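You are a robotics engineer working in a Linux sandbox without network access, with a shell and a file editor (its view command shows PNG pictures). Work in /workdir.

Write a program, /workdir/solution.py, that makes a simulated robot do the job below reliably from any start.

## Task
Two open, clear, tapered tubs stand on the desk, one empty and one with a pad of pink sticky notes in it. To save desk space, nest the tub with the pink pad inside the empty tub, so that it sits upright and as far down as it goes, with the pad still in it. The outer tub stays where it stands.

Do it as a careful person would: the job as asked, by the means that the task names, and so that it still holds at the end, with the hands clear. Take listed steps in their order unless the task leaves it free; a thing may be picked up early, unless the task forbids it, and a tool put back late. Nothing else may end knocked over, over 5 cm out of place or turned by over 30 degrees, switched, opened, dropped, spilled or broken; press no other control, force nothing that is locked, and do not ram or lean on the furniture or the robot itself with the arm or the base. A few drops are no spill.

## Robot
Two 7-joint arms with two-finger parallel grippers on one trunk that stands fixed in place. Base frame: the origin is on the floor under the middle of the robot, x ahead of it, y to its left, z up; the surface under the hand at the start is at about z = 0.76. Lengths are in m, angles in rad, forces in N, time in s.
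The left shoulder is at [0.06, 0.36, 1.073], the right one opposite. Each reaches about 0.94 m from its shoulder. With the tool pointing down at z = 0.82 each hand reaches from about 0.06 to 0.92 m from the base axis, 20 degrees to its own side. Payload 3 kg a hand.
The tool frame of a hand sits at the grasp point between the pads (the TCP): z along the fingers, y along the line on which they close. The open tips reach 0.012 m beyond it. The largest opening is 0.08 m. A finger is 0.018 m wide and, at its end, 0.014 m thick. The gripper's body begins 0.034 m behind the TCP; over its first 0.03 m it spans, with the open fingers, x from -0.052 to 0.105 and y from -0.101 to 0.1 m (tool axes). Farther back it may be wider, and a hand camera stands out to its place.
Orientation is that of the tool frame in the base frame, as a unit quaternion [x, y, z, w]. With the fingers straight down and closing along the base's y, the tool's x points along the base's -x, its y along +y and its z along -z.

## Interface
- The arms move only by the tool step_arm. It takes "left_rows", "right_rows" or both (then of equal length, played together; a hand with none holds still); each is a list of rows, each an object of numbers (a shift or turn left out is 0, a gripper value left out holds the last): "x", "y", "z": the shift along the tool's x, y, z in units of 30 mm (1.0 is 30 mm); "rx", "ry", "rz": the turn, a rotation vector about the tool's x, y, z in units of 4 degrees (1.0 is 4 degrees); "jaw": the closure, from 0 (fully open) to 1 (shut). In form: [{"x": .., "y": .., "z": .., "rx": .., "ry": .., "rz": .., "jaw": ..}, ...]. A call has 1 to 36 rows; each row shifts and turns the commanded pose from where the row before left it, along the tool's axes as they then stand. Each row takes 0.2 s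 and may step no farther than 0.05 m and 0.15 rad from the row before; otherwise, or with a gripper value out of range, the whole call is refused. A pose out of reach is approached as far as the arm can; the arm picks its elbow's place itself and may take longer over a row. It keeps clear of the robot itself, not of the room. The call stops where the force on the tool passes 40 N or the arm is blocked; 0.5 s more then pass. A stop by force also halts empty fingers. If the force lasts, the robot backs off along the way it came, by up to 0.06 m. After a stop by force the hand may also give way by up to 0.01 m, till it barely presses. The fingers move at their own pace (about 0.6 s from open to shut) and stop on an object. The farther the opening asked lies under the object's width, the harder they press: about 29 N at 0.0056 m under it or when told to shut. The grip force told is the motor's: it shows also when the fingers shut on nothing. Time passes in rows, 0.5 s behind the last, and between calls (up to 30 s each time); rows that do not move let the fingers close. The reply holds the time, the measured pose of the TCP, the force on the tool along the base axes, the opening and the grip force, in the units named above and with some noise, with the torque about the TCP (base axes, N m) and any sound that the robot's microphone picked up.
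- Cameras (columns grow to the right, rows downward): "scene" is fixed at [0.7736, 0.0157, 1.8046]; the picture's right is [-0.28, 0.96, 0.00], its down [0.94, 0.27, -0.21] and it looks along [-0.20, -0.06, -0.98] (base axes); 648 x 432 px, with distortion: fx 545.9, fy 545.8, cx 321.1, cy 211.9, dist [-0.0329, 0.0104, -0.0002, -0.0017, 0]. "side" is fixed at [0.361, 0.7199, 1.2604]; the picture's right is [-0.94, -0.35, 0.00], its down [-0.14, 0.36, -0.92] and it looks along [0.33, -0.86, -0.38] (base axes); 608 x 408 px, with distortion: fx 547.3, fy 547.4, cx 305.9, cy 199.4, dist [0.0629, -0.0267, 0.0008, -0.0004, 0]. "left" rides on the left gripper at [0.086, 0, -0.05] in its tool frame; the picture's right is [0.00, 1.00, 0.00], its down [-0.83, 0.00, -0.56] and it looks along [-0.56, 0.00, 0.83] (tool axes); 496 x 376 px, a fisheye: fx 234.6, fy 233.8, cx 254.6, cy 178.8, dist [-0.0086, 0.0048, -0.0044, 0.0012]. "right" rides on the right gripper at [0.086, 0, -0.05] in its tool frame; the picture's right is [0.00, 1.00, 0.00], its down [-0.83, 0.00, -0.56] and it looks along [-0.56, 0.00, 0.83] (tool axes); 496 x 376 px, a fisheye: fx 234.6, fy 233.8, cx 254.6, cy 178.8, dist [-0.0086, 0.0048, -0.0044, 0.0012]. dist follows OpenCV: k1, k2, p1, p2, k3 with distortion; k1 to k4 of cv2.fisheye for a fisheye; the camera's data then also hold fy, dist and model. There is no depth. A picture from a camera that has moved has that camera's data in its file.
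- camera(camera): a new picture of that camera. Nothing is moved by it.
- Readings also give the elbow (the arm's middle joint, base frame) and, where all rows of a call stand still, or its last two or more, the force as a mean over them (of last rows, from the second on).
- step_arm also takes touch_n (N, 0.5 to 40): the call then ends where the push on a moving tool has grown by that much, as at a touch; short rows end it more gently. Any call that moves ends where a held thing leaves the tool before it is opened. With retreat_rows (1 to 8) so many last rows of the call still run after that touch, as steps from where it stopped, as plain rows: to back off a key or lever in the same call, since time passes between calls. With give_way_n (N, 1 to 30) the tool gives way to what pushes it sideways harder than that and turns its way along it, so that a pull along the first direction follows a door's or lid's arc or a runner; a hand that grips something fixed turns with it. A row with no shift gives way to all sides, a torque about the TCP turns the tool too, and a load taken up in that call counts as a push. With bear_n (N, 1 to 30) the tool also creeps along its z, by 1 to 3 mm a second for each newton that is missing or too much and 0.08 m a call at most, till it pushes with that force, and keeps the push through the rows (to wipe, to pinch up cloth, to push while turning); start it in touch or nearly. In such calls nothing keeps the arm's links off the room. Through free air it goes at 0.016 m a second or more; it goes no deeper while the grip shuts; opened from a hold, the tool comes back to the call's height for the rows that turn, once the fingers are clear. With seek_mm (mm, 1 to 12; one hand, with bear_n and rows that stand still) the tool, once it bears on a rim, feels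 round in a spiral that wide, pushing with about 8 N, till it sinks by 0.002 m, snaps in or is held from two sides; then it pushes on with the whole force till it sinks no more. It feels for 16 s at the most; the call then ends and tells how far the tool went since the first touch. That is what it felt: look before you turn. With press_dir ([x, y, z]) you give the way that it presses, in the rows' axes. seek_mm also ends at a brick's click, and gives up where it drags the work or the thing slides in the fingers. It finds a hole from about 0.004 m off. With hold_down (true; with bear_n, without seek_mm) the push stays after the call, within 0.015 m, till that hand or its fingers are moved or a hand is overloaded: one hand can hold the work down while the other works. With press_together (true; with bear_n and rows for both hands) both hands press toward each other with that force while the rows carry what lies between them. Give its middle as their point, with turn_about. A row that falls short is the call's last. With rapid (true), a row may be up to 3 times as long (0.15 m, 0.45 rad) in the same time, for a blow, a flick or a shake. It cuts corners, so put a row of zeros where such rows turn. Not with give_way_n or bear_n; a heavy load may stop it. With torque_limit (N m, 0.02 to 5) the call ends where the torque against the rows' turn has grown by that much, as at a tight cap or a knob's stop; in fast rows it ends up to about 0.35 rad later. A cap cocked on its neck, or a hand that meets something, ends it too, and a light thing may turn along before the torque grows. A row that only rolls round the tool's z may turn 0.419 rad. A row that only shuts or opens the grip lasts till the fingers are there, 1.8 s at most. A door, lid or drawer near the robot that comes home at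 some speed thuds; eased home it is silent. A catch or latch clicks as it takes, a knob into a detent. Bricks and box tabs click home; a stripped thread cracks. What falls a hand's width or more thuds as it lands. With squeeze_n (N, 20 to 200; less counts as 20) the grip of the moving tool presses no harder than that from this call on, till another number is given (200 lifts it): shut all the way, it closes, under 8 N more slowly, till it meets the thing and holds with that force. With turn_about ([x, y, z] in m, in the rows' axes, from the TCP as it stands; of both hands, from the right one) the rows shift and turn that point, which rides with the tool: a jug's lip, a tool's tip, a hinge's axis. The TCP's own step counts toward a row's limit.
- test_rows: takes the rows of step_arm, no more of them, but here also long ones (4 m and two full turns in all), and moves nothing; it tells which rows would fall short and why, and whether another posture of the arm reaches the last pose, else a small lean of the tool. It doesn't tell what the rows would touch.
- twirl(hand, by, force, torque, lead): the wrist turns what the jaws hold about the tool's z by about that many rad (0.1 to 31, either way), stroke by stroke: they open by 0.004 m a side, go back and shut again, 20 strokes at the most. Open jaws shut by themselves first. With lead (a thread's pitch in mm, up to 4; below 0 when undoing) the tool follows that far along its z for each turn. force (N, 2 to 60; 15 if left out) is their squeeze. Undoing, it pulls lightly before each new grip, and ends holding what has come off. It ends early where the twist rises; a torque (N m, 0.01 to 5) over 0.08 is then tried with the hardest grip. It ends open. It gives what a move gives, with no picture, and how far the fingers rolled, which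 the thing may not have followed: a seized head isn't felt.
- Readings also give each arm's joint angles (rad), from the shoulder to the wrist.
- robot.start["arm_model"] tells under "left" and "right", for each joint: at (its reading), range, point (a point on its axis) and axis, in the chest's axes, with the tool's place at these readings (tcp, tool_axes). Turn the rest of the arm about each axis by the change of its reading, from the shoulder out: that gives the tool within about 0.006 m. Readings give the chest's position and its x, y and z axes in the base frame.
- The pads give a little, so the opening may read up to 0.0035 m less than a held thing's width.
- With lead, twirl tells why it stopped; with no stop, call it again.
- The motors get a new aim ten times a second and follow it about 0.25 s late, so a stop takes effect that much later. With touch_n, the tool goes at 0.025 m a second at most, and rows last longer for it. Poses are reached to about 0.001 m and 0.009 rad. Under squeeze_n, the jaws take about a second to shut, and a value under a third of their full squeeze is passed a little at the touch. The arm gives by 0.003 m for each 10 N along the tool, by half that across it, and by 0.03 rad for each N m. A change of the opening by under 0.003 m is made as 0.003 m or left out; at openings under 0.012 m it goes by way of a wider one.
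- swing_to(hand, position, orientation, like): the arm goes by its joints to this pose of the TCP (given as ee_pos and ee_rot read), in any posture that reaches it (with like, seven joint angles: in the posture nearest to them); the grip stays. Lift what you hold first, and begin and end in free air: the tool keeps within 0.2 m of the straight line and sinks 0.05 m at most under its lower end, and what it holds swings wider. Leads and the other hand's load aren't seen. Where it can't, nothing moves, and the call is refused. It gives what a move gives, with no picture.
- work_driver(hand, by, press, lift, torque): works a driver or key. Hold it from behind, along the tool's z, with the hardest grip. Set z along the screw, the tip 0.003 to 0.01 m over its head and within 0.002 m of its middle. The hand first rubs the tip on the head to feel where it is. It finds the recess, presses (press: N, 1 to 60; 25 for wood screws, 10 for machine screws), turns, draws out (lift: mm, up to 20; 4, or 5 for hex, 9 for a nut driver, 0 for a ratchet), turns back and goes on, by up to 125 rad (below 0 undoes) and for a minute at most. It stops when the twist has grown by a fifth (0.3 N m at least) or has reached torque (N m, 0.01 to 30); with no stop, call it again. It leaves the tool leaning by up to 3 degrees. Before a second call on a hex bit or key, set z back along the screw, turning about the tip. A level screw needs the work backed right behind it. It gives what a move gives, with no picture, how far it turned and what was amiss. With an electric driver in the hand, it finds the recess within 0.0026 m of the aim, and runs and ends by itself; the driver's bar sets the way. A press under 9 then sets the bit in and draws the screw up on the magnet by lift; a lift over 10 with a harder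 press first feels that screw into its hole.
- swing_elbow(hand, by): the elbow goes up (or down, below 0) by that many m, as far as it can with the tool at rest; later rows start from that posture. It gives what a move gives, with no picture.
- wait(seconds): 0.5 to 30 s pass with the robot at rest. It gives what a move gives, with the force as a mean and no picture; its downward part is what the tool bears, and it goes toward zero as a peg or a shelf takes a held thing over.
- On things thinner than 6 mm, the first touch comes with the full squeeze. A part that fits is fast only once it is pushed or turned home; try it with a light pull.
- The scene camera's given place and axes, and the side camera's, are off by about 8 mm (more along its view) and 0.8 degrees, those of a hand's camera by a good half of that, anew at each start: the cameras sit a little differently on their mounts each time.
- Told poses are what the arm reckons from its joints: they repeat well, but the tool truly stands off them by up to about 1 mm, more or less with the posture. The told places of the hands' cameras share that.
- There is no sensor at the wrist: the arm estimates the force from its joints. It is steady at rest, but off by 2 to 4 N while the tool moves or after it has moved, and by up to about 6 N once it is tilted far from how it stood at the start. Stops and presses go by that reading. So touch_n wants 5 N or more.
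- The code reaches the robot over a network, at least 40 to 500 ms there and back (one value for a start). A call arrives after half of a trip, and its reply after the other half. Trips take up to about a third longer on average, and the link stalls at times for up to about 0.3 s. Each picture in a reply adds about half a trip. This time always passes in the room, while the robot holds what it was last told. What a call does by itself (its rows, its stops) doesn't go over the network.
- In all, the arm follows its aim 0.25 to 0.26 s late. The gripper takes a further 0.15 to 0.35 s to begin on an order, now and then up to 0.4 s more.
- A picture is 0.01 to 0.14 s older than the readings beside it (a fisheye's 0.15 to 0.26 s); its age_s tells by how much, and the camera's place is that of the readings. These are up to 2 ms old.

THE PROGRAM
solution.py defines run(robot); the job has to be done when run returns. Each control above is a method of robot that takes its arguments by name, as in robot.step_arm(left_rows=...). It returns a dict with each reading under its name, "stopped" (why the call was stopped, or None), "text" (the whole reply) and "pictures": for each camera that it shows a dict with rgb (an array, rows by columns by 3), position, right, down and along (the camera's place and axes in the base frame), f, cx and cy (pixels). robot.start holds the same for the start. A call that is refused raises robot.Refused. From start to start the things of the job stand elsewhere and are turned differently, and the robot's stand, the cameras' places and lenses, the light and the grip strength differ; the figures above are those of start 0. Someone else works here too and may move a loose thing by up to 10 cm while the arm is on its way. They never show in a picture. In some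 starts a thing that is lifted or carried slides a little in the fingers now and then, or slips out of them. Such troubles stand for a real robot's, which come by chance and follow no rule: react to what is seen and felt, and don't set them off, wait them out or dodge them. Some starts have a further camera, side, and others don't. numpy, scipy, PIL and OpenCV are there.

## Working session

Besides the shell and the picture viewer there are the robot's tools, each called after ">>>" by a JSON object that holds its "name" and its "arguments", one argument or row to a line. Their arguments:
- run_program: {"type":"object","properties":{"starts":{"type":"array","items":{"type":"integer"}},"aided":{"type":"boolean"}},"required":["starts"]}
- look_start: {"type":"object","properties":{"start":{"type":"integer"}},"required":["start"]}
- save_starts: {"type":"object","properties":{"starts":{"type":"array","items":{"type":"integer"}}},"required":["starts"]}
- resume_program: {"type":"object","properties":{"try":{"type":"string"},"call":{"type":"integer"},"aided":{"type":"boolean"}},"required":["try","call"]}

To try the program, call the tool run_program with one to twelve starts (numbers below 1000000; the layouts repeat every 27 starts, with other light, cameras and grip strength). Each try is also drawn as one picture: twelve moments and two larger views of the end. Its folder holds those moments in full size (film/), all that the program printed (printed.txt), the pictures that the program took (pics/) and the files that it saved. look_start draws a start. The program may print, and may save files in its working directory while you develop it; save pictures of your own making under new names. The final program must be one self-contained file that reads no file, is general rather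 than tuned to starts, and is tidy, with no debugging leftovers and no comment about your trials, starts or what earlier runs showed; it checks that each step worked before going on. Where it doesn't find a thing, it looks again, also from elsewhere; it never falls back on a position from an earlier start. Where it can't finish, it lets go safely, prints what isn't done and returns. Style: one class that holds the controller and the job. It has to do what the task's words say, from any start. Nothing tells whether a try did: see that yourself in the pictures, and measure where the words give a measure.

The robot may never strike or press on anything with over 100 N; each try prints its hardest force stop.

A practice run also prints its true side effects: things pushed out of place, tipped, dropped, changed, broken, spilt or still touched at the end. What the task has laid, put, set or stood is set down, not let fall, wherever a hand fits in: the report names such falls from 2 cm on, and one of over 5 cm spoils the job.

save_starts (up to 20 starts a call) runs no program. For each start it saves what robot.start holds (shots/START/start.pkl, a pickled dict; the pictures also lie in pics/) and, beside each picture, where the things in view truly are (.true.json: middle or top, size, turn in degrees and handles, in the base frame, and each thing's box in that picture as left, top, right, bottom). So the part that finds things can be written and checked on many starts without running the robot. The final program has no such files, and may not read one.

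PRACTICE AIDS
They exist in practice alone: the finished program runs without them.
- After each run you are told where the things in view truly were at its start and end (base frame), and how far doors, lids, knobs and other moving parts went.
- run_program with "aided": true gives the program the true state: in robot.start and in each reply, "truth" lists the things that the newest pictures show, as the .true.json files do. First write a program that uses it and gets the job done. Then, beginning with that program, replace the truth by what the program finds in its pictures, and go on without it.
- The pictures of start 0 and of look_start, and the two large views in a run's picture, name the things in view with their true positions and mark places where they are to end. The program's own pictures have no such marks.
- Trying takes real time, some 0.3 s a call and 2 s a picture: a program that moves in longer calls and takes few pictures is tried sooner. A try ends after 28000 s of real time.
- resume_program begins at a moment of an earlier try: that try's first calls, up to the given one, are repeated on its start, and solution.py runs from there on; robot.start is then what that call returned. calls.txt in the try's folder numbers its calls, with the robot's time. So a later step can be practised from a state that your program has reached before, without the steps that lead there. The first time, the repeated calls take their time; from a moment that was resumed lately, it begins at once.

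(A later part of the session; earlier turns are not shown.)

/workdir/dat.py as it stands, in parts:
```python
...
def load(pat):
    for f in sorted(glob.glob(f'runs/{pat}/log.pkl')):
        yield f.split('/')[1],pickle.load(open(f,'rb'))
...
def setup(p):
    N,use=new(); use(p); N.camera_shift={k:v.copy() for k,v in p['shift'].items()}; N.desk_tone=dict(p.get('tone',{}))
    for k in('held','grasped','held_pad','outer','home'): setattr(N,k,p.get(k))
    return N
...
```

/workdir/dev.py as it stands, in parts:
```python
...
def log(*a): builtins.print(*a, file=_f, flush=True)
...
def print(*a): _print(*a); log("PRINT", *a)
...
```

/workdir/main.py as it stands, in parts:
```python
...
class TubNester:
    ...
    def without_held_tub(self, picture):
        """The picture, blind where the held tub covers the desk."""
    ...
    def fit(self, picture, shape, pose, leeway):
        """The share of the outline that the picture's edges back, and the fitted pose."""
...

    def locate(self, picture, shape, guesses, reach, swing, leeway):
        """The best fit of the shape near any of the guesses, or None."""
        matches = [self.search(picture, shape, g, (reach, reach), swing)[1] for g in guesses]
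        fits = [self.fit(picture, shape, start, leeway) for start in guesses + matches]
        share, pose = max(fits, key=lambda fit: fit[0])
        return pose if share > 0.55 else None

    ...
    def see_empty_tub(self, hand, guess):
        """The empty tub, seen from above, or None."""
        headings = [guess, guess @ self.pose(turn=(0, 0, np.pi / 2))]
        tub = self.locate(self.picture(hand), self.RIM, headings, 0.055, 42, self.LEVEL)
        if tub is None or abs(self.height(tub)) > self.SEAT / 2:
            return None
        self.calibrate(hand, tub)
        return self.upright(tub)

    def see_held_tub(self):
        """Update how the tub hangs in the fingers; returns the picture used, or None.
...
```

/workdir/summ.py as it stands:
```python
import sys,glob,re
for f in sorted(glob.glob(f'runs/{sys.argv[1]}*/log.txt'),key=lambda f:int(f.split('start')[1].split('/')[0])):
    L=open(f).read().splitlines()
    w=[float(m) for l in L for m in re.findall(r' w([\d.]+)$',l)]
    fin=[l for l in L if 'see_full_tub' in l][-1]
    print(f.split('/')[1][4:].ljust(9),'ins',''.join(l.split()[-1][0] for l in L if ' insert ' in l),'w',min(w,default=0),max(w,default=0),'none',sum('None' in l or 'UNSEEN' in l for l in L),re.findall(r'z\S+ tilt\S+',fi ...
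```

```bash
cd /workdir && cat off.py && cat t17.py && cat > t26.py <<'EOF'
from t17 import *
# best share of every locate call, per use
S={}
for name,P in load('01[3-5]*'):
    for i,p in enumerate(P):
        if 'args' not in p or p['cam']=='scene': continue
        fn=p['tag'].split('/')[0]
        N=setup(p); fit=N.fit; loc=N.locate; sh=[]
        def g(*a): r=fit(*a); sh.append(r[0]); return r
        def l(pic,shape,gs,reach,sw,lee):
            sh.clear(); r=loc(pic,shape,gs,reach,sw,lee)
            k=(fn,'PAD' if shape is N.PAD else 'RIM' if shape is N.RIM else 'BOTH')
            S.setdefault(k,[]).append((round(float(max(sh)),2),name[4:],i)); return r
        N.fit=g; N.locate=l
        if fn in('see_full_tub','see_empty_tub'): getattr(N,fn)(*p['args'][1])
        elif fn=='see_held_tub':
            pic=N.see_held_tub()
            if pic is not None and p['tag'].startswith(('see_held_tub/sight','see_held_tub/peek')):
                fn='peek'; N.locate(N.without_held_tub(pic),N.RIM,[N.outer],0.055,30,N.FLAT)
for k,v in S.items(): print(k,len(v),sorted(v)[:7])
EOF
time python t26.py
```

```text
import pickle,glob,json,time,numpy as np,cv2
from main import *
import per
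class Fake:
    Refused=KeyError
    def __init__(s): s.start={}; s.p=None
    def camera(s,camera): return {'pictures':{camera:s.p}}
    def wait(s,seconds): return s.p['read']
def new():
    f=Fake(); N=TubNester(f)
    def use(p): f.p=p; N.state=p.get('read'); N.hand=p.get('cam')
    return N,use
def tT(N,t): return N.pose([*t['centre'][:2],t['centre'][2]-0.051],(0,0,np.radians(t['yaw'])))
from t14 import *
def errv(N,T,t):
    ax=N.tool(N.hand)[:3,0].copy(); ax[2]=0; ax/=norm(ax); ax=np.array([ax,np.cross([0,0,-1],ax),[0,0,1]])
    return np.r_[ax@(N.apply(T,[0,0,0.051])-t['centre'])*1e3,np.degrees(N.wrap(2*(N.yaw(T)-np.radians(t['yaw'])))/2),N.tilt(T),t['tilt']]
def f(v): return '['+' '.join(f'{x:5.1f}' for x in v)+']'
def full(pat='01[3-9]*',patch=None,verbose=True):
  S={}
  for name,P in load(pat):
    ref=None
    for i,p in enumerate(P):
        if not p['tag'].startswith('see_full_tub') or 'args' not in p: continue
        N=setup(p)
        if patch: patch(N)
        r=N.see_full_tub(*p['args'][1]); I=tubs(p)[-1]
        if I['centre'][2]<0.82: I=min(tubs(p),key=lambda t:norm(t['centre'][:2]-p['args'][1][1][:2,3]))
        kind=('nest' if I['centre'][2]>0.82 else 'desk')+('D' if 'find' in p['tag'] else 'L')
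        if r is None: print(name,i,kind,'None',N.last); continue
        e=errv(N,r[0],I)
        if kind=='deskL': ref=(p['cam'],e[:2].copy())
        if ref and ref[0]==p['cam'] and kind[:4]=='nest': e[:2]-=ref[1]
        S.setdefault(kind,[]).append(np.r_[e[:4],e[4]-e[5],N.last[0]/N.last[1]])
        if verbose and kind[:4]=='nest': print(name[4:],i,kind,f(e),N.last[0],N.last[1],f([N.height(r[1])*1e3,N.tilt(r[1])]))
  for k,v in S.items(): v=np.array(v); print(k,len(v),'mean',f(v.mean(0)),'sd',f(v.std(0)),'max',f(abs(v).max(0)),'minfrac %.2f'%v[:,5].min())
if __name__=='__main__': evaluate(); full()
('see_full_tub', 'PAD') 111 [(0.98, 'start10', 4), (0.98, 'start10', 27), (0.98, 'start12', 1), (0.98, 'start19', 12), (0.98, 'start24', 1), (0.98, 'start27', 1), (0.98, 'start27', 4)]
('see_full_tub', 'RIM') 62 [(0.79, 'start28', 4), (0.8, 'start19', 4), (0.8, 'start33', 4), (0.81, 'start27', 4), (0.81, 'start30', 94), (0.81, 'start5', 1), (0.82, 'start30', 112)]
('see_empty_tub', 'RIM') 31 [(0.75, 'start7', 3), (0.86, 'start24', 3), (0.88, 'start29', 3), (0.89, 'start36', 3), (0.9, 'start20', 3), (0.9, 'start33', 3), (0.92, 'start15', 3)]
('see_held_tub', 'PAD') 191 [(0.6, 'start10', 49), (0.6, 'start10', 51), (0.6, 'start10', 52), (0.65, 'start10', 46), (0.65, 'start10', 53), (0.65, 'start13', 17), (0.65, 'start13', 18)]
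('peek', 'RIM') 70 [(0.72, 'start20', 9), (0.73, 'start26', 9), (0.73, 'start30', 81), (0.75, 'start30', 83), (0.76, 'start27', 21), (0.78, 'start4', 9), (0.79, 'start30', 51)]
('see_full_tub', 'BOTH') 49 [(0.51, 'start27', 13), (0.56, 'start27', 16), (0.65, 'start27', 15), (0.66, 'start27', 12), (0.67, 'start4', 12), (0.69, 'start23', 12), (0.69, 'start27', 24)]
real	1m1.694s
user	0m56.686s
sys	0m5.090s
```

```bash
cd /workdir && ls runs | grep start27; cat runs/015_start27/log.txt | cut -c1-200; cat t22.py
```

```text
015_start27
6 see_full_tub err[-10.4 -10.5 -0.0] yaw-0.4 z0.0 tilt0.0/0 pad z0.0 t0.0 (697,-165,811,45,0) (750,200,811,-90,0)
14 see_empty_tub err[-0.8 -5.6 0.0] yaw0.3 z0.0 tilt0.0/0
14 choose_grip ('left', -1, np.float64(-0.07))
24 see_full_tub err[-9.4 -6.3 0.0] yaw-0.0 z0.0 tilt0.0/0 pad z0.0 t0.0 (697,-165,811,45,0) (750,200,811,-90,0)
39 see_held_tub err[-10.0 -8.0 -1.0] yaw-0.1 z132.0 tilt2.1/2 w3.2
47 see_held_tub err[-9.2 -7.9 -1.2] yaw-0.3 z136.8 tilt0.4/2 w3.2
PRINT Starting again: the place for the tub is out of reach with this grip.
PRINT While putting the tub back: the place for the tub is out of reach with this grip.
   stop 51.1 stopped in row 12 (left hand): the force on the tool changed by as much as was asked; the 
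51 lower_to True z102.2 (697,-165,811,45,0) (771,-197,914,-134,1)
57 recover (697,-165,811,45,0) (772,-196,913,-134,0)
69 see_full_tub err[-2.2 -4.7 -1.9] yaw0.5 z100.1 tilt1.3/0 pad z96.7 t0.7 (697,-165,811,45,0) (772,-196,913,-134,0)
69 choose_grip ('right', 1, np.float64(0.07))
73 see_full_tub None(697,-165,811,45,0) (772,-196,913,-134,0)
77 see_full_tub err[-3.6 -3.4 -3.0] yaw0.1 z99.1 tilt2.0/0 pad z96.6 t0.9 (697,-165,811,45,0) (772,-196,913,-134,0)
77 choose_grip ('right', 1, np.float64(-0.07))
81 see_full_tub err[-6.4 -6.7 -2.5] yaw-0.4 z99.6 tilt2.4/0 pad z102.6 t2.4 (697,-165,811,45,0) (772,-196,913,-134,0)
96 see_held_tub err[-10.2 -17.5 -0.2] yaw-0.3 z139.8 tilt2.4/1 w2.8
100 see_held_tub err[-10.8 -17.8 -1.0] yaw-0.8 z136.0 tilt0.4/1 w2.8
100 sight_outer err[0.7 -5.3 0.0] yaw-0.3 z0.0 tilt0.0/0 (698,-166,811,46,0) (720,-236,948,-134,1)
104 lower_to False z85.1 (697,-165,811,46,0) (682,-166,896,-134,1)
105 see_held_tub err[-10.4 -17.7 -0.7] yaw-0.3 z85.3 tilt0.5/1 w2.8
   stop 114.2 stopped in row 17 (right hand): the force on the tool changed by as much as was asked; the
114 lower_to True z69.0 (682,-166,811,46,0) (682,-166,881,-134,1)
116 see_held_tub err[-10.3 -17.4 -0.3] yaw-0.2 z69.7 tilt0.6/1 w2.8
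116 insert True
121 see_full_tub err[-0.9 -5.7 -0.6] yaw-0.1 z69.4 tilt0.3/1 pad z70.1 t0.9 (682,-166,811,46,0) (682,-166,881,-134,1)
PRINT Done: the tub with the pad sits upright and fully down in the other.
END 125.5 (682,-166,811,46,0) (682,-166,881,-134,1)
from t21 import *
import sys
ims=[]
for a in sys.argv[1:]:
    run,i=a.split(':'); P=pickle.load(open(f'runs/{run}/log.pkl','rb')); p=P[int(i)]
    N=setup(p); fit=N.fit; im=big(p); cols=[(0,255,0),(0,200,0),(255,0,0),(0,0,255)]; k=[0]
    def g(pic,shape,pose,lee):
        r=fit(pic,shape,pose,lee); draw(N,pic,shape,r[1],im,cols[k[0]%4]); k[0]+=1; print(r[0],N.last,N.height(r[1]),N.tilt(r[1])); return r
    N.fit=g; fn=p['tag'].split('/')[0]
    try: getattr(N,fn)(*p['args'][1])
    except RuntimeError as e: print(e)
    con=np.nan_to_num(N.contrast(p,N.RIM)); con=cv2.cvtColor(np.clip((con+0.3)*250,0,255).astype(np.uint8),cv2.COLOR_GRAY2BGR)
    ims+=[im,cv2.resize(con,None,fx=2,fy=2)]
tile(ims,2,'v.png')
```

```bash
cd /workdir && cat > disp.py <<'EOF'
import sys,glob,re,numpy as np
for f in sorted(glob.glob(f'runs/{sys.argv[1]}*/log.txt'),key=lambda f:int(f.split('start')[1].split('/')[0])):
    L=open(f).read().splitlines()
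    g=lambda l:[np.array([float(x) for x in m.split(',')]) for m in re.findall(r'\(([-\d.,]+)\)',l)]
    a=[g(l) for l in L if 'sight_outer' in l]; e=g(L[-1])
    if a: print(f.split('/')[1][4:],(e[0]-a[0][0]).tolist(),end='; ')
EOF
python disp.py 014; echo; python disp.py 015
```

```text
start4 [1.0, 0.0, 0.0, -1.0, 0.0]; start5 [-1.0, -1.0, 0.0, 0.0, 0.0]; start7 [2.0, 1.0, 0.0, 0.0, 0.0]; start10 [-6.0, 14.0, 0.0, -5.0, 0.0]; start11 [3.0, -1.0, 0.0, 1.0, 0.0]; start13 [7.0, 10.0, 0.0, 1.0, 0.0]; start15 [-1.0, 1.0, 0.0, 0.0, 0.0]; start19 [-4.0, 2.0, 0.0, 3.0, 0.0]; start20 [-1.0, -3.0, 0.0, 2.0, 0.0]; start23 [-1.0, 1.0, 0.0, -1.0, 0.0]; start24 [-1.0, 0.0, 0.0, -1.0, 0.0]; start25 [-1.0, -2.0, 0.0, 1.0, 0.0]; 
start10 [-2.0, -1.0, 0.0, 0.0, 0.0]; start12 [-1.0, -1.0, 0.0, 0.0, 0.0]; start26 [-1.0, 0.0, 0.0, 0.0, 0.0]; start27 [-16.0, 0.0, 0.0, 0.0, 0.0]; start28 [-1.0, 2.0, 0.0, 0.0, 0.0]; start31 [0.0, -1.0, 0.0, 0.0, 0.0]; start32 [0.0, -2.0, 0.0, 0.0, 0.0]; start33 [-1.0, 0.0, 0.0, 0.0, 0.0]; start35 [2.0, 1.0, 0.0, -3.0, 0.0]; start36 [0.0, 2.0, 0.0, 1.0, 0.0]; 
```

```bash
cd /workdir && python - <<'EOF'
s=open('main.py').read()
s=s.replace('''    def locate(self, picture, shape, guesses, reach, swing, leeway):
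        """The best fit of the shape near any of the guesses, or None."""''','''    def locate(self, picture, shape, guesses, reach, swing, leeway, needed=0.55):
        """The best fit of the shape near any of the guesses, or None."""''')
s=s.replace("return pose if share > 0.55 else None","return pose if share > needed else None")
s=s.replace("headings, 0.055, 42, self.LEVEL)","headings, 0.055, 42, self.LEVEL, 0.65)")
open('main.py','w').write(s)
EOF
cat main.py dev.py > solution.py
```

```text
(no output)
```

>>> {"name": "run_program", "arguments": {
  "starts": [27,29,30,35,41,43,44,45,48,49],
  "aided": true
}}

```text
start 27: the program ran to its end; ended at 75 s after 38 calls; force stops 0; side effects: none; picture: runs/018_start27/film.png
truly, at the start (base frame, m): storage box middle [0.75, 0.2, 0.811], turned -90.0 degrees; storage box middle [0.697, -0.165, 0.811], turned 45.0 degrees; sticky notes middle [0.75, 0.2, 0.769], turned -90.0 degrees; brush label key middle [0.946, -0.18, 0.813], slid to -0.0 (shut 0.0, open 0.003); felt label key middle [0.946, -0.213, 0.813], slid to -0.0 (shut 0.0, open 0.003); black label key middle [0.946, -0.147, 0.813], slid to -0.0 (shut 0.0, open 0.003); label printer power switch middle [0.964, -0.206, 0.815], slid to 0.0 (shut 0.0, open 0.014)
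truly, at the end (base frame, m): storage box middle [0.698, -0.164, 0.881], turned -137.0 degrees; storage box middle [0.698, -0.164, 0.811], turned 43.0 degrees
truly, parts that move: brush label key slides from 0 (shut) to 3 (open) mm: -0 at the start, -0 to -0 on the way, -0 at the end; felt label key slides from 0 (shut) to 3 (open) mm: -0 at the start, -0 to -0 on the way, -0 at the end; black label key slides from 0 (shut) to 3 (open) mm: -0 at the start, -0 to -0 on the way, -0 at the end; label printer power switch slides from 0 (shut) to 14 (open) mm: 0 at the start, 0 to 0 on the way, 0 at the end; journal cover turns from 0 (shut) to 184 (open) degrees: -0 at the start, -0 to -0 on the way, -0 at the end; label printer lid turns from 0 (shut) to 105 (open) degrees: -0 at the start, -0 to -0 on the way, -0 at the end
Done: the tub with the pad sits upright and fully down in the other.

start 29: the program ran to its end; ended at 63 s after 37 calls; force stops 0; side effects: none; picture: runs/018_start29/film.png
truly, at the start (base frame, m): storage box middle [0.75, 0.15, 0.811], turned -90.0 degrees; storage box middle [0.711, -0.156, 0.811], turned 94.0 degrees; sticky notes middle [0.75, 0.15, 0.769], turned -90.0 degrees
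truly, at the end (base frame, m): storage box middle [0.713, -0.157, 0.881], turned -85.0 degrees; storage box middle [0.713, -0.157, 0.811], turned 95.0 degrees
truly, parts that move: journal cover turns from 0 (shut) to 184 (open) degrees: -0 at the start, -0 to -0 on the way, -0 at the end; black label key slides from 0 (shut) to 3 (open) mm: -0 at the start, -0 to -0 on the way, -0 at the end; brush label key slides from 0 (shut) to 3 (open) mm: -0 at the start, -0 to -0 on the way, -0 at the end; felt label key slides from 0 (shut) to 3 (open) mm: -0 at the start, -0 to -0 on the way, -0 at the end; label printer power switch slides from 0 (shut) to 14 (open) mm: 0 at the start, 0 to 0 on the way, 0 at the end; label printer lid turns from 0 (shut) to 105 (open) degrees: -0 at the start, -0 to -0 on the way, -0 at the end
Done: the tub with the pad sits upright and fully down in the other.

start 30: the program ran to its end; ended at 70 s after 37 calls; force stops 0; side effects: none; picture: runs/018_start30/film.png
truly, at the start (base frame, m): storage box middle [0.75, 0.1, 0.811], turned -90.0 degrees; storage box middle [0.74, -0.338, 0.811], turned -80.0 degrees; sticky notes middle [0.75, 0.1, 0.769], turned -90.0 degrees
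truly, at the end (base frame, m): storage box middle [0.74, -0.338, 0.881], turned -80.0 degrees; storage box middle [0.739, -0.338, 0.811], turned -80.0 degrees; sticky notes middle [0.739, -0.34, 0.839], turned -80.0 degrees
truly, parts that move: journal cover turns from 0 (shut) to 184 (open) degrees: -0 at the start, -0 to -0 on the way, -0 at the end; felt label key slides from 0 (shut) to 3 (open) mm: -0 at the start, -0 to -0 on the way, -0 at the end; brush label key slides from 0 (shut) to 3 (open) mm: -0 at the start, -0 to -0 on the way, -0 at the end; label printer power switch slides from 0 (shut) to 14 (open) mm: 0 at the start, 0 to 0 on the way, 0 at the end; black label key slides from 0 (shut) to 3 (open) mm: -0 at the start, -0 to -0 on the way, -0 at the end; label printer lid turns from 0 (shut) to 105 (open) degrees: -0 at the start, -0 to -0 on the way, -0 at the end
Done: the tub with the pad sits upright and fully down in the other.

start 35: the program ran to its end; ended at 69 s after 37 calls; force stops 0; side effects: none; picture: runs/018_start35/film.png
truly, at the start (base frame, m): storage box middle [0.75, 0.1, 0.811], turned -90.0 degrees; storage box middle [0.716, -0.295, 0.811], turned 141.0 degrees; sticky notes middle [0.75, 0.1, 0.769], turned -90.0 degrees; brush pen cap middle [0.904, 0.176, 0.766], turned 93.0 degrees; brush pen cap middle [0.909, 0.233, 0.766], turned 87.0 degrees; fineliner cap middle [0.903, 0.271, 0.766], turned 92.0 degrees; fineliner cap middle [0.946, 0.426, 0.898], turned 96.0 degrees; drawing pen cap middle [0.894, 0.325, 0.766], turned 85.0 degrees; fineliner cap middle [0.944, 0.438, 0.898], turned 93.0 degrees; fineliner cap middle [0.944, 0.45, 0.898], turned 88.0 degrees; drawing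 pen cap middle [0.902, 0.346, 0.766], turned 94.0 degrees; lettering pen cap middle [0.941, 0.427, 0.854], turned 95.0 degrees; fineliner cap middle [0.942, 0.462, 0.898], turned 92.0 degrees; lettering pen cap middle [0.941, 0.442, 0.853], turned 98.0 degrees; fineliner cap middle [0.943, 0.474, 0.898], turned 92.0 degrees
truly, at the end (base frame, m): storage box middle [0.715, -0.293, 0.881], turned -38.0 degrees; storage box middle [0.714, -0.293, 0.811], turned 142.0 degrees; sticky notes middle [0.715, -0.294, 0.839], turned -38.0 degrees
truly, parts that move: journal cover turns from 0 (shut) to 184 (open) degrees: -0 at the start, -0 to -0 on the way, -0 at the end; brush label key slides from 0 (shut) to 3 (open) mm: -0 at the start, -0 to -0 on the way, -0 at the end; felt label key slides from 0 (shut) to 3 (open) mm: -0 at the start, -0 to -0 on the way, -0 at the end; black label key slides from 0 (shut) to 3 (open) mm: -0 at the start, -0 to -0 on the way, -0 at the end; label printer power switch slides from 0 (shut) to 14 (open) mm: 0 at the start, 0 to 0 on the way, 0 at the end; label printer lid turns from 0 (shut) to 105 (open) degrees: -0 at the start, -0 to -0 on the way, -0 at the end
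Done: the tub with the pad sits upright and fully down in the other.

start 41: the program ran to its end; ended at 64 s after 37 calls; force stops 0; side effects: none; picture: runs/018_start41/film.png
truly, at the start (base frame, m): storage box middle [0.7, 0.1, 0.811], turned -90.0 degrees; storage box middle [0.672, -0.353, 0.811], turned 118.0 degrees; sticky notes middle [0.7, 0.1, 0.769], turned -90.0 degrees
truly, at the end (base frame, m): storage box middle [0.673, -0.354, 0.881], turned -61.0 degrees; storage box middle [0.673, -0.354, 0.811], turned 119.0 degrees; sticky notes middle [0.673, -0.355, 0.839], turned -61.0 degrees
truly, parts that move: journal cover turns from 0 (shut) to 184 (open) degrees: -0 at the start, -0 to -0 on the way, -0 at the end; felt label key slides from 0 (shut) to 3 (open) mm: -0 at the start, -0 to -0 on the way, -0 at the end; brush label key slides from 0 (shut) to 3 (open) mm: -0 at the start, -0 to -0 on the way, -0 at the end; label printer power switch slides from 0 (shut) to 14 (open) mm: 0 at the start, 0 to 0 on the way, 0 at the end; black label key slides from 0 (shut) to 3 (open) mm: -0 at the start, -0 to -0 on the way, -0 at the end; label printer lid turns from 0 (shut) to 105 (open) degrees: -0 at the start, -0 to -0 on the way, -0 at the end
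Done: the tub with the pad sits upright and fully down in the other.

start 43: the program ran to its end; ended at 82 s after 48 calls; force stops 0; side effects: none; picture: runs/018_start43/film.png
truly, at the start (base frame, m): storage box middle [0.7, 0.15, 0.811], turned -90.0 degrees; storage box middle [0.648, -0.231, 0.811], turned 0.0 degrees
truly, at the end (base frame, m): storage box middle [0.648, -0.231, 0.881], turned 180.0 degrees; storage box middle [0.648, -0.231, 0.811], turned 0.0 degrees; sticky notes middle [0.649, -0.23, 0.839], turned 180.0 degrees
truly, parts that move: journal cover turns from 0 (shut) to 184 (open) degrees: -0 at the start, -0 to -0 on the way, -0 at the end; brush label key slides from 0 (shut) to 3 (open) mm: -0 at the start, -0 to -0 on the way, -0 at the end; felt label key slides from 0 (shut) to 3 (open) mm: -0 at the start, -0 to -0 on the way, -0 at the end; black label key slides from 0 (shut) to 3 (open) mm: -0 at the start, -0 to -0 on the way, -0 at the end; label printer power switch slides from 0 (shut) to 14 (open) mm: 0 at the start, 0 to 0 on the way, 0 at the end; label printer lid turns from 0 (shut) to 105 (open) degrees: -0 at the start, -0 to -0 on the way, -0 at the end
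Done: the tub with the pad sits upright and fully down in the other.

start 44: the program ran to its end; ended at 63 s after 37 calls; force stops 0; side effects: none; picture: runs/018_start44/film.png
truly, at the start (base frame, m): storage box middle [0.7, 0.15, 0.811], turned -90.0 degrees; storage box middle [0.652, -0.305, 0.811], turned 41.0 degrees; felt label key middle [0.896, -0.263, 0.813], slid to -0.0 (shut 0.0, open 0.003); brush label key middle [0.896, -0.23, 0.813], slid to -0.0 (shut 0.0, open 0.003); black label key middle [0.896, -0.197, 0.813], slid to -0.0 (shut 0.0, open 0.003); sticky notes middle [0.7, 0.15, 0.769], turned -90.0 degrees; label printer power switch middle [0.914, -0.256, 0.815], slid to 0.0 (shut 0.0, open 0.014)
truly, at the end (base frame, m): storage box middle [0.652, -0.306, 0.881], turned -139.0 degrees; storage box middle [0.652, -0.305, 0.811], turned 41.0 degrees; sticky notes middle [0.652, -0.305, 0.839], turned -139.0 degrees
truly, parts that move: felt label key slides from 0 (shut) to 3 (open) mm: -0 at the start, -0 to -0 on the way, -0 at the end; brush label key slides from 0 (shut) to 3 (open) mm: -0 at the start, -0 to -0 on the way, -0 at the end; black label key slides from 0 (shut) to 3 (open) mm: -0 at the start, -0 to -0 on the way, -0 at the end; label printer power switch slides from 0 (shut) to 14 (open) mm: 0 at the start, 0 to 0 on the way, 0 at the end; journal cover turns from 0 (shut) to 184 (open) degrees: -0 at the start, -0 to -0 on the way, -0 at the end; label printer lid turns from 0 (shut) to 105 (open) degrees: -0 at the start, -0 to -0 on the way, -0 at the end
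Done: the tub with the pad sits upright and fully down in the other.

start 45: the program ran to its end; ended at 64 s after 37 calls; force stops 0; side effects: none; picture: runs/018_start45/film.png
truly, at the start (base frame, m): storage box middle [0.7, 0.15, 0.811], turned -90.0 degrees; storage box middle [0.675, -0.194, 0.811], turned -106.0 degrees; sticky notes middle [0.7, 0.15, 0.769], turned -90.0 degrees; brush pen cap middle [0.854, 0.227, 0.766], turned 93.0 degrees; fineliner cap middle [0.896, 0.476, 0.898], turned 96.0 degrees; brush pen cap middle [0.859, 0.283, 0.766], turned 87.0 degrees; fineliner cap middle [0.853, 0.321, 0.766], turned 92.0 degrees; fineliner cap middle [0.894, 0.488, 0.898], turned 93.0 degrees
truly, at the end (base frame, m): storage box middle [0.675, -0.193, 0.881], turned -106.0 degrees; storage box middle [0.675, -0.193, 0.811], turned -106.0 degrees
truly, parts that move: journal cover turns from 0 (shut) to 184 (open) degrees: -0 at the start, -0 to -0 on the way, -0 at the end; black label key slides from 0 (shut) to 3 (open) mm: -0 at the start, -0 to -0 on the way, -0 at the end; brush label key slides from 0 (shut) to 3 (open) mm: -0 at the start, -0 to -0 on the way, -0 at the end; felt label key slides from 0 (shut) to 3 (open) mm: -0 at the start, -0 to -0 on the way, -0 at the end; label printer power switch slides from 0 (shut) to 14 (open) mm: 0 at the start, 0 to 0 on the way, 0 at the end; label printer lid turns from 0 (shut) to 105 (open) degrees: -0 at the start, -0 to -0 on the way, -0 at the end
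Done: the tub with the pad sits upright and fully down in the other.

start 48: the program ran to its end; ended at 72 s after 39 calls; force stops 0; side effects: none; picture: runs/018_start48/film.png
truly, at the start (base frame, m): storage box middle [0.75, 0.2, 0.811], turned -90.0 degrees; storage box middle [0.689, -0.097, 0.811], turned 4.0 degrees; sticky notes middle [0.75, 0.2, 0.769], turned -90.0 degrees
truly, at the end (base frame, m): storage box middle [0.689, -0.097, 0.881], turned -176.0 degrees; storage box middle [0.689, -0.097, 0.811], turned 4.0 degrees
truly, parts that move: journal cover turns from 0 (shut) to 184 (open) degrees: -0 at the start, -0 to -0 on the way, -0 at the end; black label key slides from 0 (shut) to 3 (open) mm: -0 at the start, -0 to -0 on the way, -0 at the end; brush label key slides from 0 (shut) to 3 (open) mm: -0 at the start, -0 to -0 on the way, -0 at the end; felt label key slides from 0 (shut) to 3 (open) mm: -0 at the start, -0 to -0 on the way, -0 at the end; label printer power switch slides from 0 (shut) to 14 (open) mm: 0 at the start, 0 to 0 on the way, 0 at the end; label printer lid turns from 0 (shut) to 105 (open) degrees: -0 at the start, -0 to -0 on the way, -0 at the end
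Done: the tub with the pad sits upright and fully down in the other.

start 49: the program ran to its end; ended at 65 s after 37 calls; force stops 0; side effects: none; picture: runs/018_start49/film.png
truly, at the start (base frame, m): storage box middle [0.75, 0.15, 0.811], turned -90.0 degrees; storage box middle [0.699, -0.364, 0.811], turned -103.0 degrees; sticky notes middle [0.75, 0.15, 0.769], turned -90.0 degrees; brush pen cap middle [0.904, 0.226, 0.766], turned 93.0 degrees
truly, at the end (base frame, m): storage box middle [0.698, -0.364, 0.881], turned -103.0 degrees; storage box middle [0.698, -0.364, 0.811], turned -103.0 degrees; sticky notes middle [0.698, -0.364, 0.839], turned -103.0 degrees
truly, parts that move: felt label key slides from 0 (shut) to 3 (open) mm: -0 at the start, -0 to -0 on the way, -0 at the end; brush label key slides from 0 (shut) to 3 (open) mm: -0 at the start, -0 to -0 on the way, -0 at the end; label printer power switch slides from 0 (shut) to 14 (open) mm: 0 at the start, 0 to 0 on the way, 0 at the end; black label key slides from 0 (shut) to 3 (open) mm: -0 at the start, -0 to -0 on the way, -0 at the end; label printer lid turns from 0 (shut) to 105 (open) degrees: -0 at the start, -0 to -0 on the way, -0 at the end; journal cover turns from 0 (shut) to 184 (open) degrees: -0 at the start, -0 to -0 on the way, -0 at the end
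Done: the tub with the pad sits upright and fully down in the other.
```

```bash
cd /workdir && cp main.py main_v3.py; python summ.py 018; cat runs/018_start43/log.txt | cut -c1-180; cat runs/018_start48/log.txt | cut -c1-180
```

```text
start27   ins T w 3.2 3.2 none 0 ['z70.1 tilt0.2/1'] 74.5 (698,-164,811,43,0) (698,-164,881,-137,1) []
start29   ins T w 4.3 4.3 none 0 ['z70.8 tilt1.4/1'] 63.0 (713,-157,811,95,0) (713,-157,881,-85,1) []
start30   ins T w 3.4 3.4 none 0 ['z69.1 tilt0.9/2'] 69.6 (739,-338,811,-80,0) (740,-338,881,-80,2) []
start35   ins T w 3.1 3.1 none 0 ['z70.8 tilt1.5/1'] 69.4 (714,-293,811,142,0) (715,-293,881,-38,1) []
start41   ins T w 3.2 3.2 none 0 ['z70.0 tilt0.2/1'] 63.8 (673,-354,811,119,0) (673,-354,881,-61,1) []
start43   ins T w 2.9 2.9 none 3 ['z66.7 tilt2.5/1'] 81.5 (648,-231,811,0,0) (648,-231,881,180,1) []
start44   ins T w 3.1 3.1 none 0 ['z71.0 tilt0.7/1'] 62.7 (652,-305,811,41,0) (652,-306,881,-139,1) []
start45   ins T w 2.9 2.9 none 0 ['z70.0 tilt1.0/1'] 63.9 (675,-193,811,-106,0) (675,-193,881,-106,1) []
start48   ins T w 3.1 3.1 none 0 ['z70.9 tilt0.6/0'] 71.7 (689,-97,811,4,0) (689,-97,881,-176,0) []
start49   ins T w 3.2 3.2 none 0 ['z69.8 tilt0.7/0'] 64.7 (698,-364,811,-103,0) (698,-364,881,-103,0) []
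5 see_full_tub err[-0.3 -5.7 0.0] yaw0.3 z0.0 tilt0.0/0 pad z0.0 t0.0 (648,-231,811,0,0) (700,150,811,-90,0)
13 see_empty_tub None
16 see_empty_tub None
25 see_empty_tub err[-5.9 -5.2 0.0] yaw-0.2 z0.0 tilt0.0/0
25 choose_grip ('right', 1, np.float64(-0.07))
30 see_full_tub err[-6.9 -4.7 0.0] yaw-0.4 z0.0 tilt0.0/0 pad z0.0 t0.0 (648,-231,811,0,0) (700,150,811,-90,0)
44 see_held_tub err[-7.1 -4.6 -0.8] yaw-0.4 z132.2 tilt0.9/1 w2.9
53 see_held_tub err[-6.8 -5.5 -1.1] yaw-0.1 z136.9 tilt0.8/0 w2.9
53 sight_outer err[-7.7 -5.4 -0.0] yaw-0.2 z0.0 tilt0.0/0 (648,-231,811,0,0) (627,-311,949,180,0)
57 lower_to False z85.2 (648,-231,811,0,0) (649,-231,897,180,0)
58 see_held_tub err[-7.3 -5.8 -1.6] yaw-0.2 z85.4 tilt0.4/0 w2.9
   stop 67.2 stopped in row 17 (right hand): the force on the tool changed by as much as was asked; the
67 lower_to True z68.9 (648,-231,811,0,0) (648,-231,881,180,1)
69 see_held_tub err[-8.0 -5.7 -0.7] yaw-0.4 z69.3 tilt0.8/1 w2.9
69 insert True
74 see_full_tub err[-0.2 -8.6 -5.0] yaw-0.8 z65.1 tilt3.5/1 pad z71.5 t2.2 (648,-231,811,0,0) (648,-231,881,180,1)
74 choose_grip ('right', -1, np.float64(0.07))
76 see_full_tub None(648,-231,811,0,0) (648,-231,881,180,1)
78 see_full_tub err[-7.8 -3.8 -3.3] yaw-0.7 z66.7 tilt2.5/1 pad z64.3 t1.0 (648,-231,811,0,0) (648,-231,881,180,1)
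PRINT Done: the tub with the pad sits upright and fully down in the other.
END 81.5 (648,-231,811,0,0) (648,-231,881,180,1)
5 see_full_tub err[-3.8 -3.1 0.0] yaw-0.4 z0.0 tilt0.0/0 pad z0.0 t0.0 (689,-97,811,4,0) (750,200,811,-90,0)
14 see_empty_tub err[5.9 -4.3 -0.0] yaw0.1 z0.0 tilt0.0/0
14 choose_grip ('left', -1, np.float64(-0.07))
23 see_full_tub err[-4.9 0.6 0.0] yaw0.1 z0.0 tilt0.0/0 pad z0.0 t0.0 (689,-97,811,4,0) (750,200,811,-90,0)
36 see_held_tub err[-4.6 1.3 -0.2] yaw0.1 z134.8 tilt0.6/0 w3.1
43 see_held_tub err[-5.2 0.5 0.8] yaw0.2 z136.8 tilt0.3/1 w3.1
43 sight_outer err[-4.8 0.3 -0.0] yaw0.1 z0.0 tilt0.0/0 (689,-97,811,4,0) (714,-179,947,-176,1)
47 lower_to False z85.1 (689,-97,811,4,0) (689,-96,896,-176,1)
48 see_held_tub err[-4.5 0.6 0.3] yaw0.1 z85.3 tilt0.8/1 w3.1
   stop 56.1 stopped in row 15 (left hand): the force on the tool changed by as much as was asked; the 
56 lower_to True z70.1 (689,-97,811,4,0) (689,-97,881,-176,1)
57 see_held_tub err[-4.5 0.1 0.6] yaw0.2 z70.6 tilt0.5/0 w3.1
57 insert True
62 see_full_tub err[-4.7 1.2 0.9] yaw-0.2 z70.9 tilt0.6/0 pad z77.2 t2.0 (689,-97,811,4,0) (689,-97,881,-176,0)
PRINT Done: the tub with the pad sits upright and fully down in the other.
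END 71.7 (689,-97,811,4,0) (689,-97,881,-176,0)
```

View /workdir/runs/018_start48/film.png

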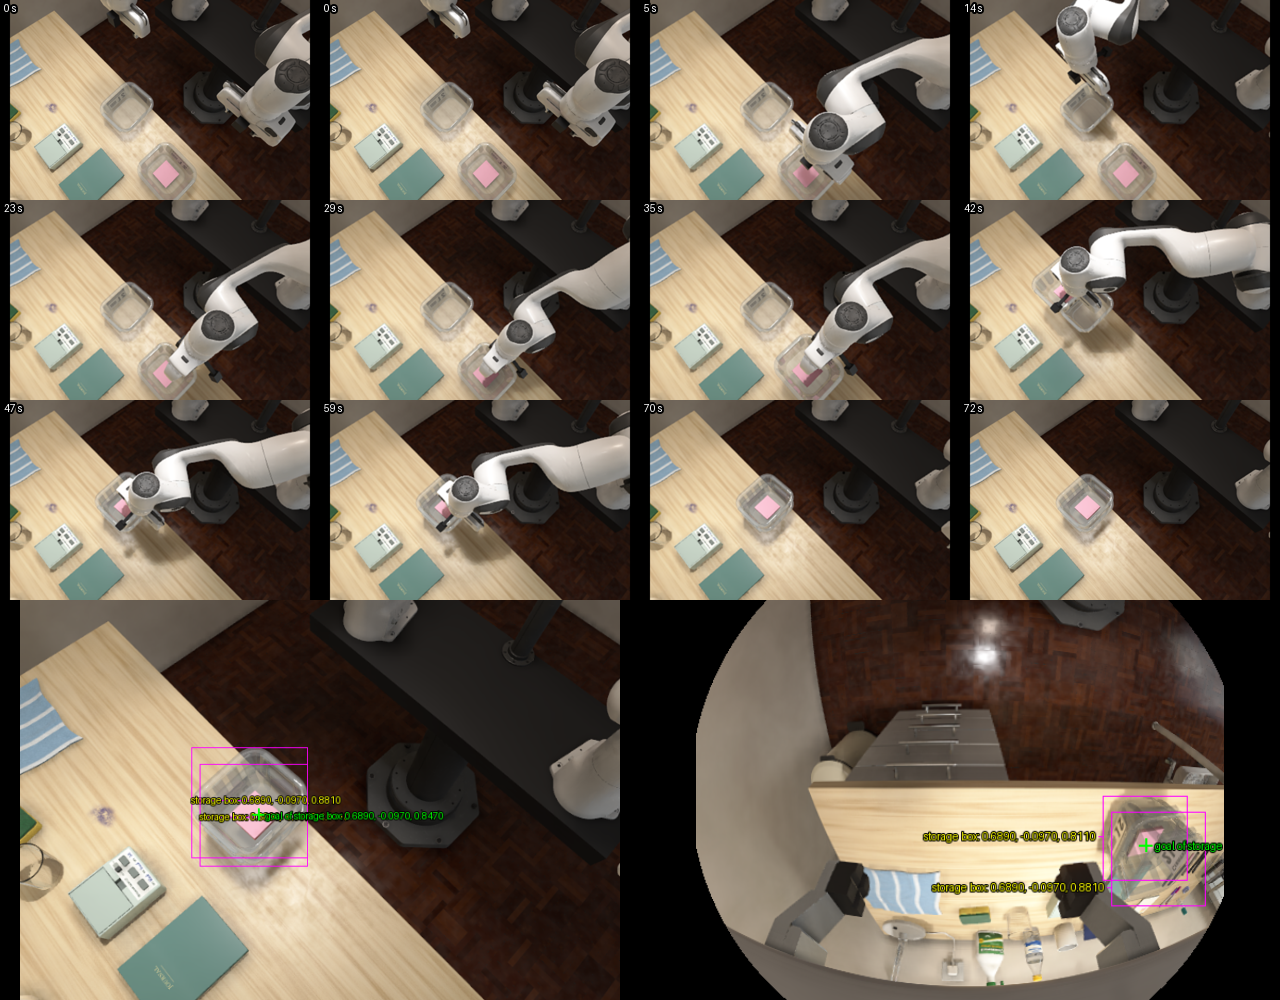

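```bash
cd /workdir && python - <<'EOF'
import pickle
P=pickle.load(open('runs/018_start43/log.pkl','rb'))
for i,p in enumerate(P): print(i,p['cam'],p['tag'], p['args'][0] if p['args'] else None, [a[:3,3].round(3) for a in p['args'][1] if hasattr(a,'shape')] if p['args'] else None)
EOF
python t22.py 018_start43:15 018_start43:16 2>&1 | tail -20
```

```text
0 scene views/find/nest None None
1 left see_full_tub/find see_full_tub [array([0.706, 0.141, 0.76 ])]
2 scene views/find/transfer see_full_tub [array([0.706, 0.141, 0.76 ])]
3 right see_empty_tub/find see_empty_tub [array([ 0.649, -0.234,  0.76 ])]
4 right see_empty_tub/find see_empty_tub [array([ 0.457, -0.111,  0.76 ])]
5 scene views/find/transfer see_empty_tub [array([ 0.457, -0.111,  0.76 ])]
6 right see_empty_tub/find see_empty_tub [array([ 0.649, -0.234,  0.76 ])]
7 right see_full_tub/transfer see_full_tub [array([0.7  , 0.144, 0.76 ])]
8 right pick_up/transfer/nest see_full_tub [array([0.7  , 0.144, 0.76 ])]
9 right pick_up/transfer/nest see_full_tub [array([0.7  , 0.144, 0.76 ])]
10 right pick_up/transfer/nest see_full_tub [array([0.7  , 0.144, 0.76 ])]
11 right see_held_tub/pick_up see_held_tub []
12 right see_held_tub/peek see_held_tub []
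13 right see_held_tub/hangs_at see_held_tub []
14 right see_held_tub/hangs_at see_held_tub []
15 right see_full_tub/transfer see_full_tub [array([ 0.656, -0.237,  0.829])]
16 right see_full_tub/transfer see_full_tub [array([ 0.649, -0.243,  0.825])]
17 scene views/find/nest see_full_tub [array([ 0.649, -0.243,  0.825])]
18 right see_full_tub/find see_full_tub [array([ 0.661, -0.246,  0.76 ])]
0.5416666666666666 (26, np.int64(48), np.float64(12.000000000000002)) -0.027115847603276122 7.13581195078042
0.8958333333333334 (43, np.int64(48), np.float64(20.000323035018713)) 0.07151078437099201 2.1884309934339976
0.625 (30, np.int64(48), np.float64(12.000403777466259)) -0.027897175356385362 8.207731909736726
0.8958333333333334 (43, np.int64(48), np.float64(20.000323035018713)) 0.07151964827956081 2.1782712052071647
0.6666666666666666 (64, np.int64(96), np.float64(23.655331414850835)) 0.06505393817002336 3.4543601878647223
0.65625 (63, np.int64(96), np.float64(27.417734590556446)) 0.05290743120742025 5.7040447400622565
0.6666666666666666 (64, np.int64(96), np.float64(23.655331414850835)) 0.06506450928177798 3.447837765869561
0.4270833333333333 (41, np.int64(96), np.float64(18.148041136275626)) 0.07025224528542684 2.805103827370637
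1.0 (48, np.int64(48), np.float64(23.999999999999993)) 0.06518753786696274 3.2536556309875047
1.0 (48, np.int64(48), np.float64(23.999999999999993)) 0.0674692421353118 1.6204940433401447
1.0 (48, np.int64(48), np.float64(23.999999999999993)) 0.06636652991767034 2.513274130400319
1.0 (48, np.int64(48), np.float64(23.999999999999993)) 0.06742350036843014 1.6446792314567664
0.5104166666666666 (49, np.int64(96), np.float64(20.900768407952167)) 0.06527995593590763 4.544182993416262
0.4375 (42, np.int64(96), np.float64(14.076122344363714)) 0.06363133856645042 3.174817928399178
0.5104166666666666 (49, np.int64(96), np.float64(20.900768407952167)) 0.06526328557564143 4.546880887378091
0.5416666666666666 (52, np.int64(96), np.float64(22.827970401885835)) 0.06418660004584054 8.04289322057577
```

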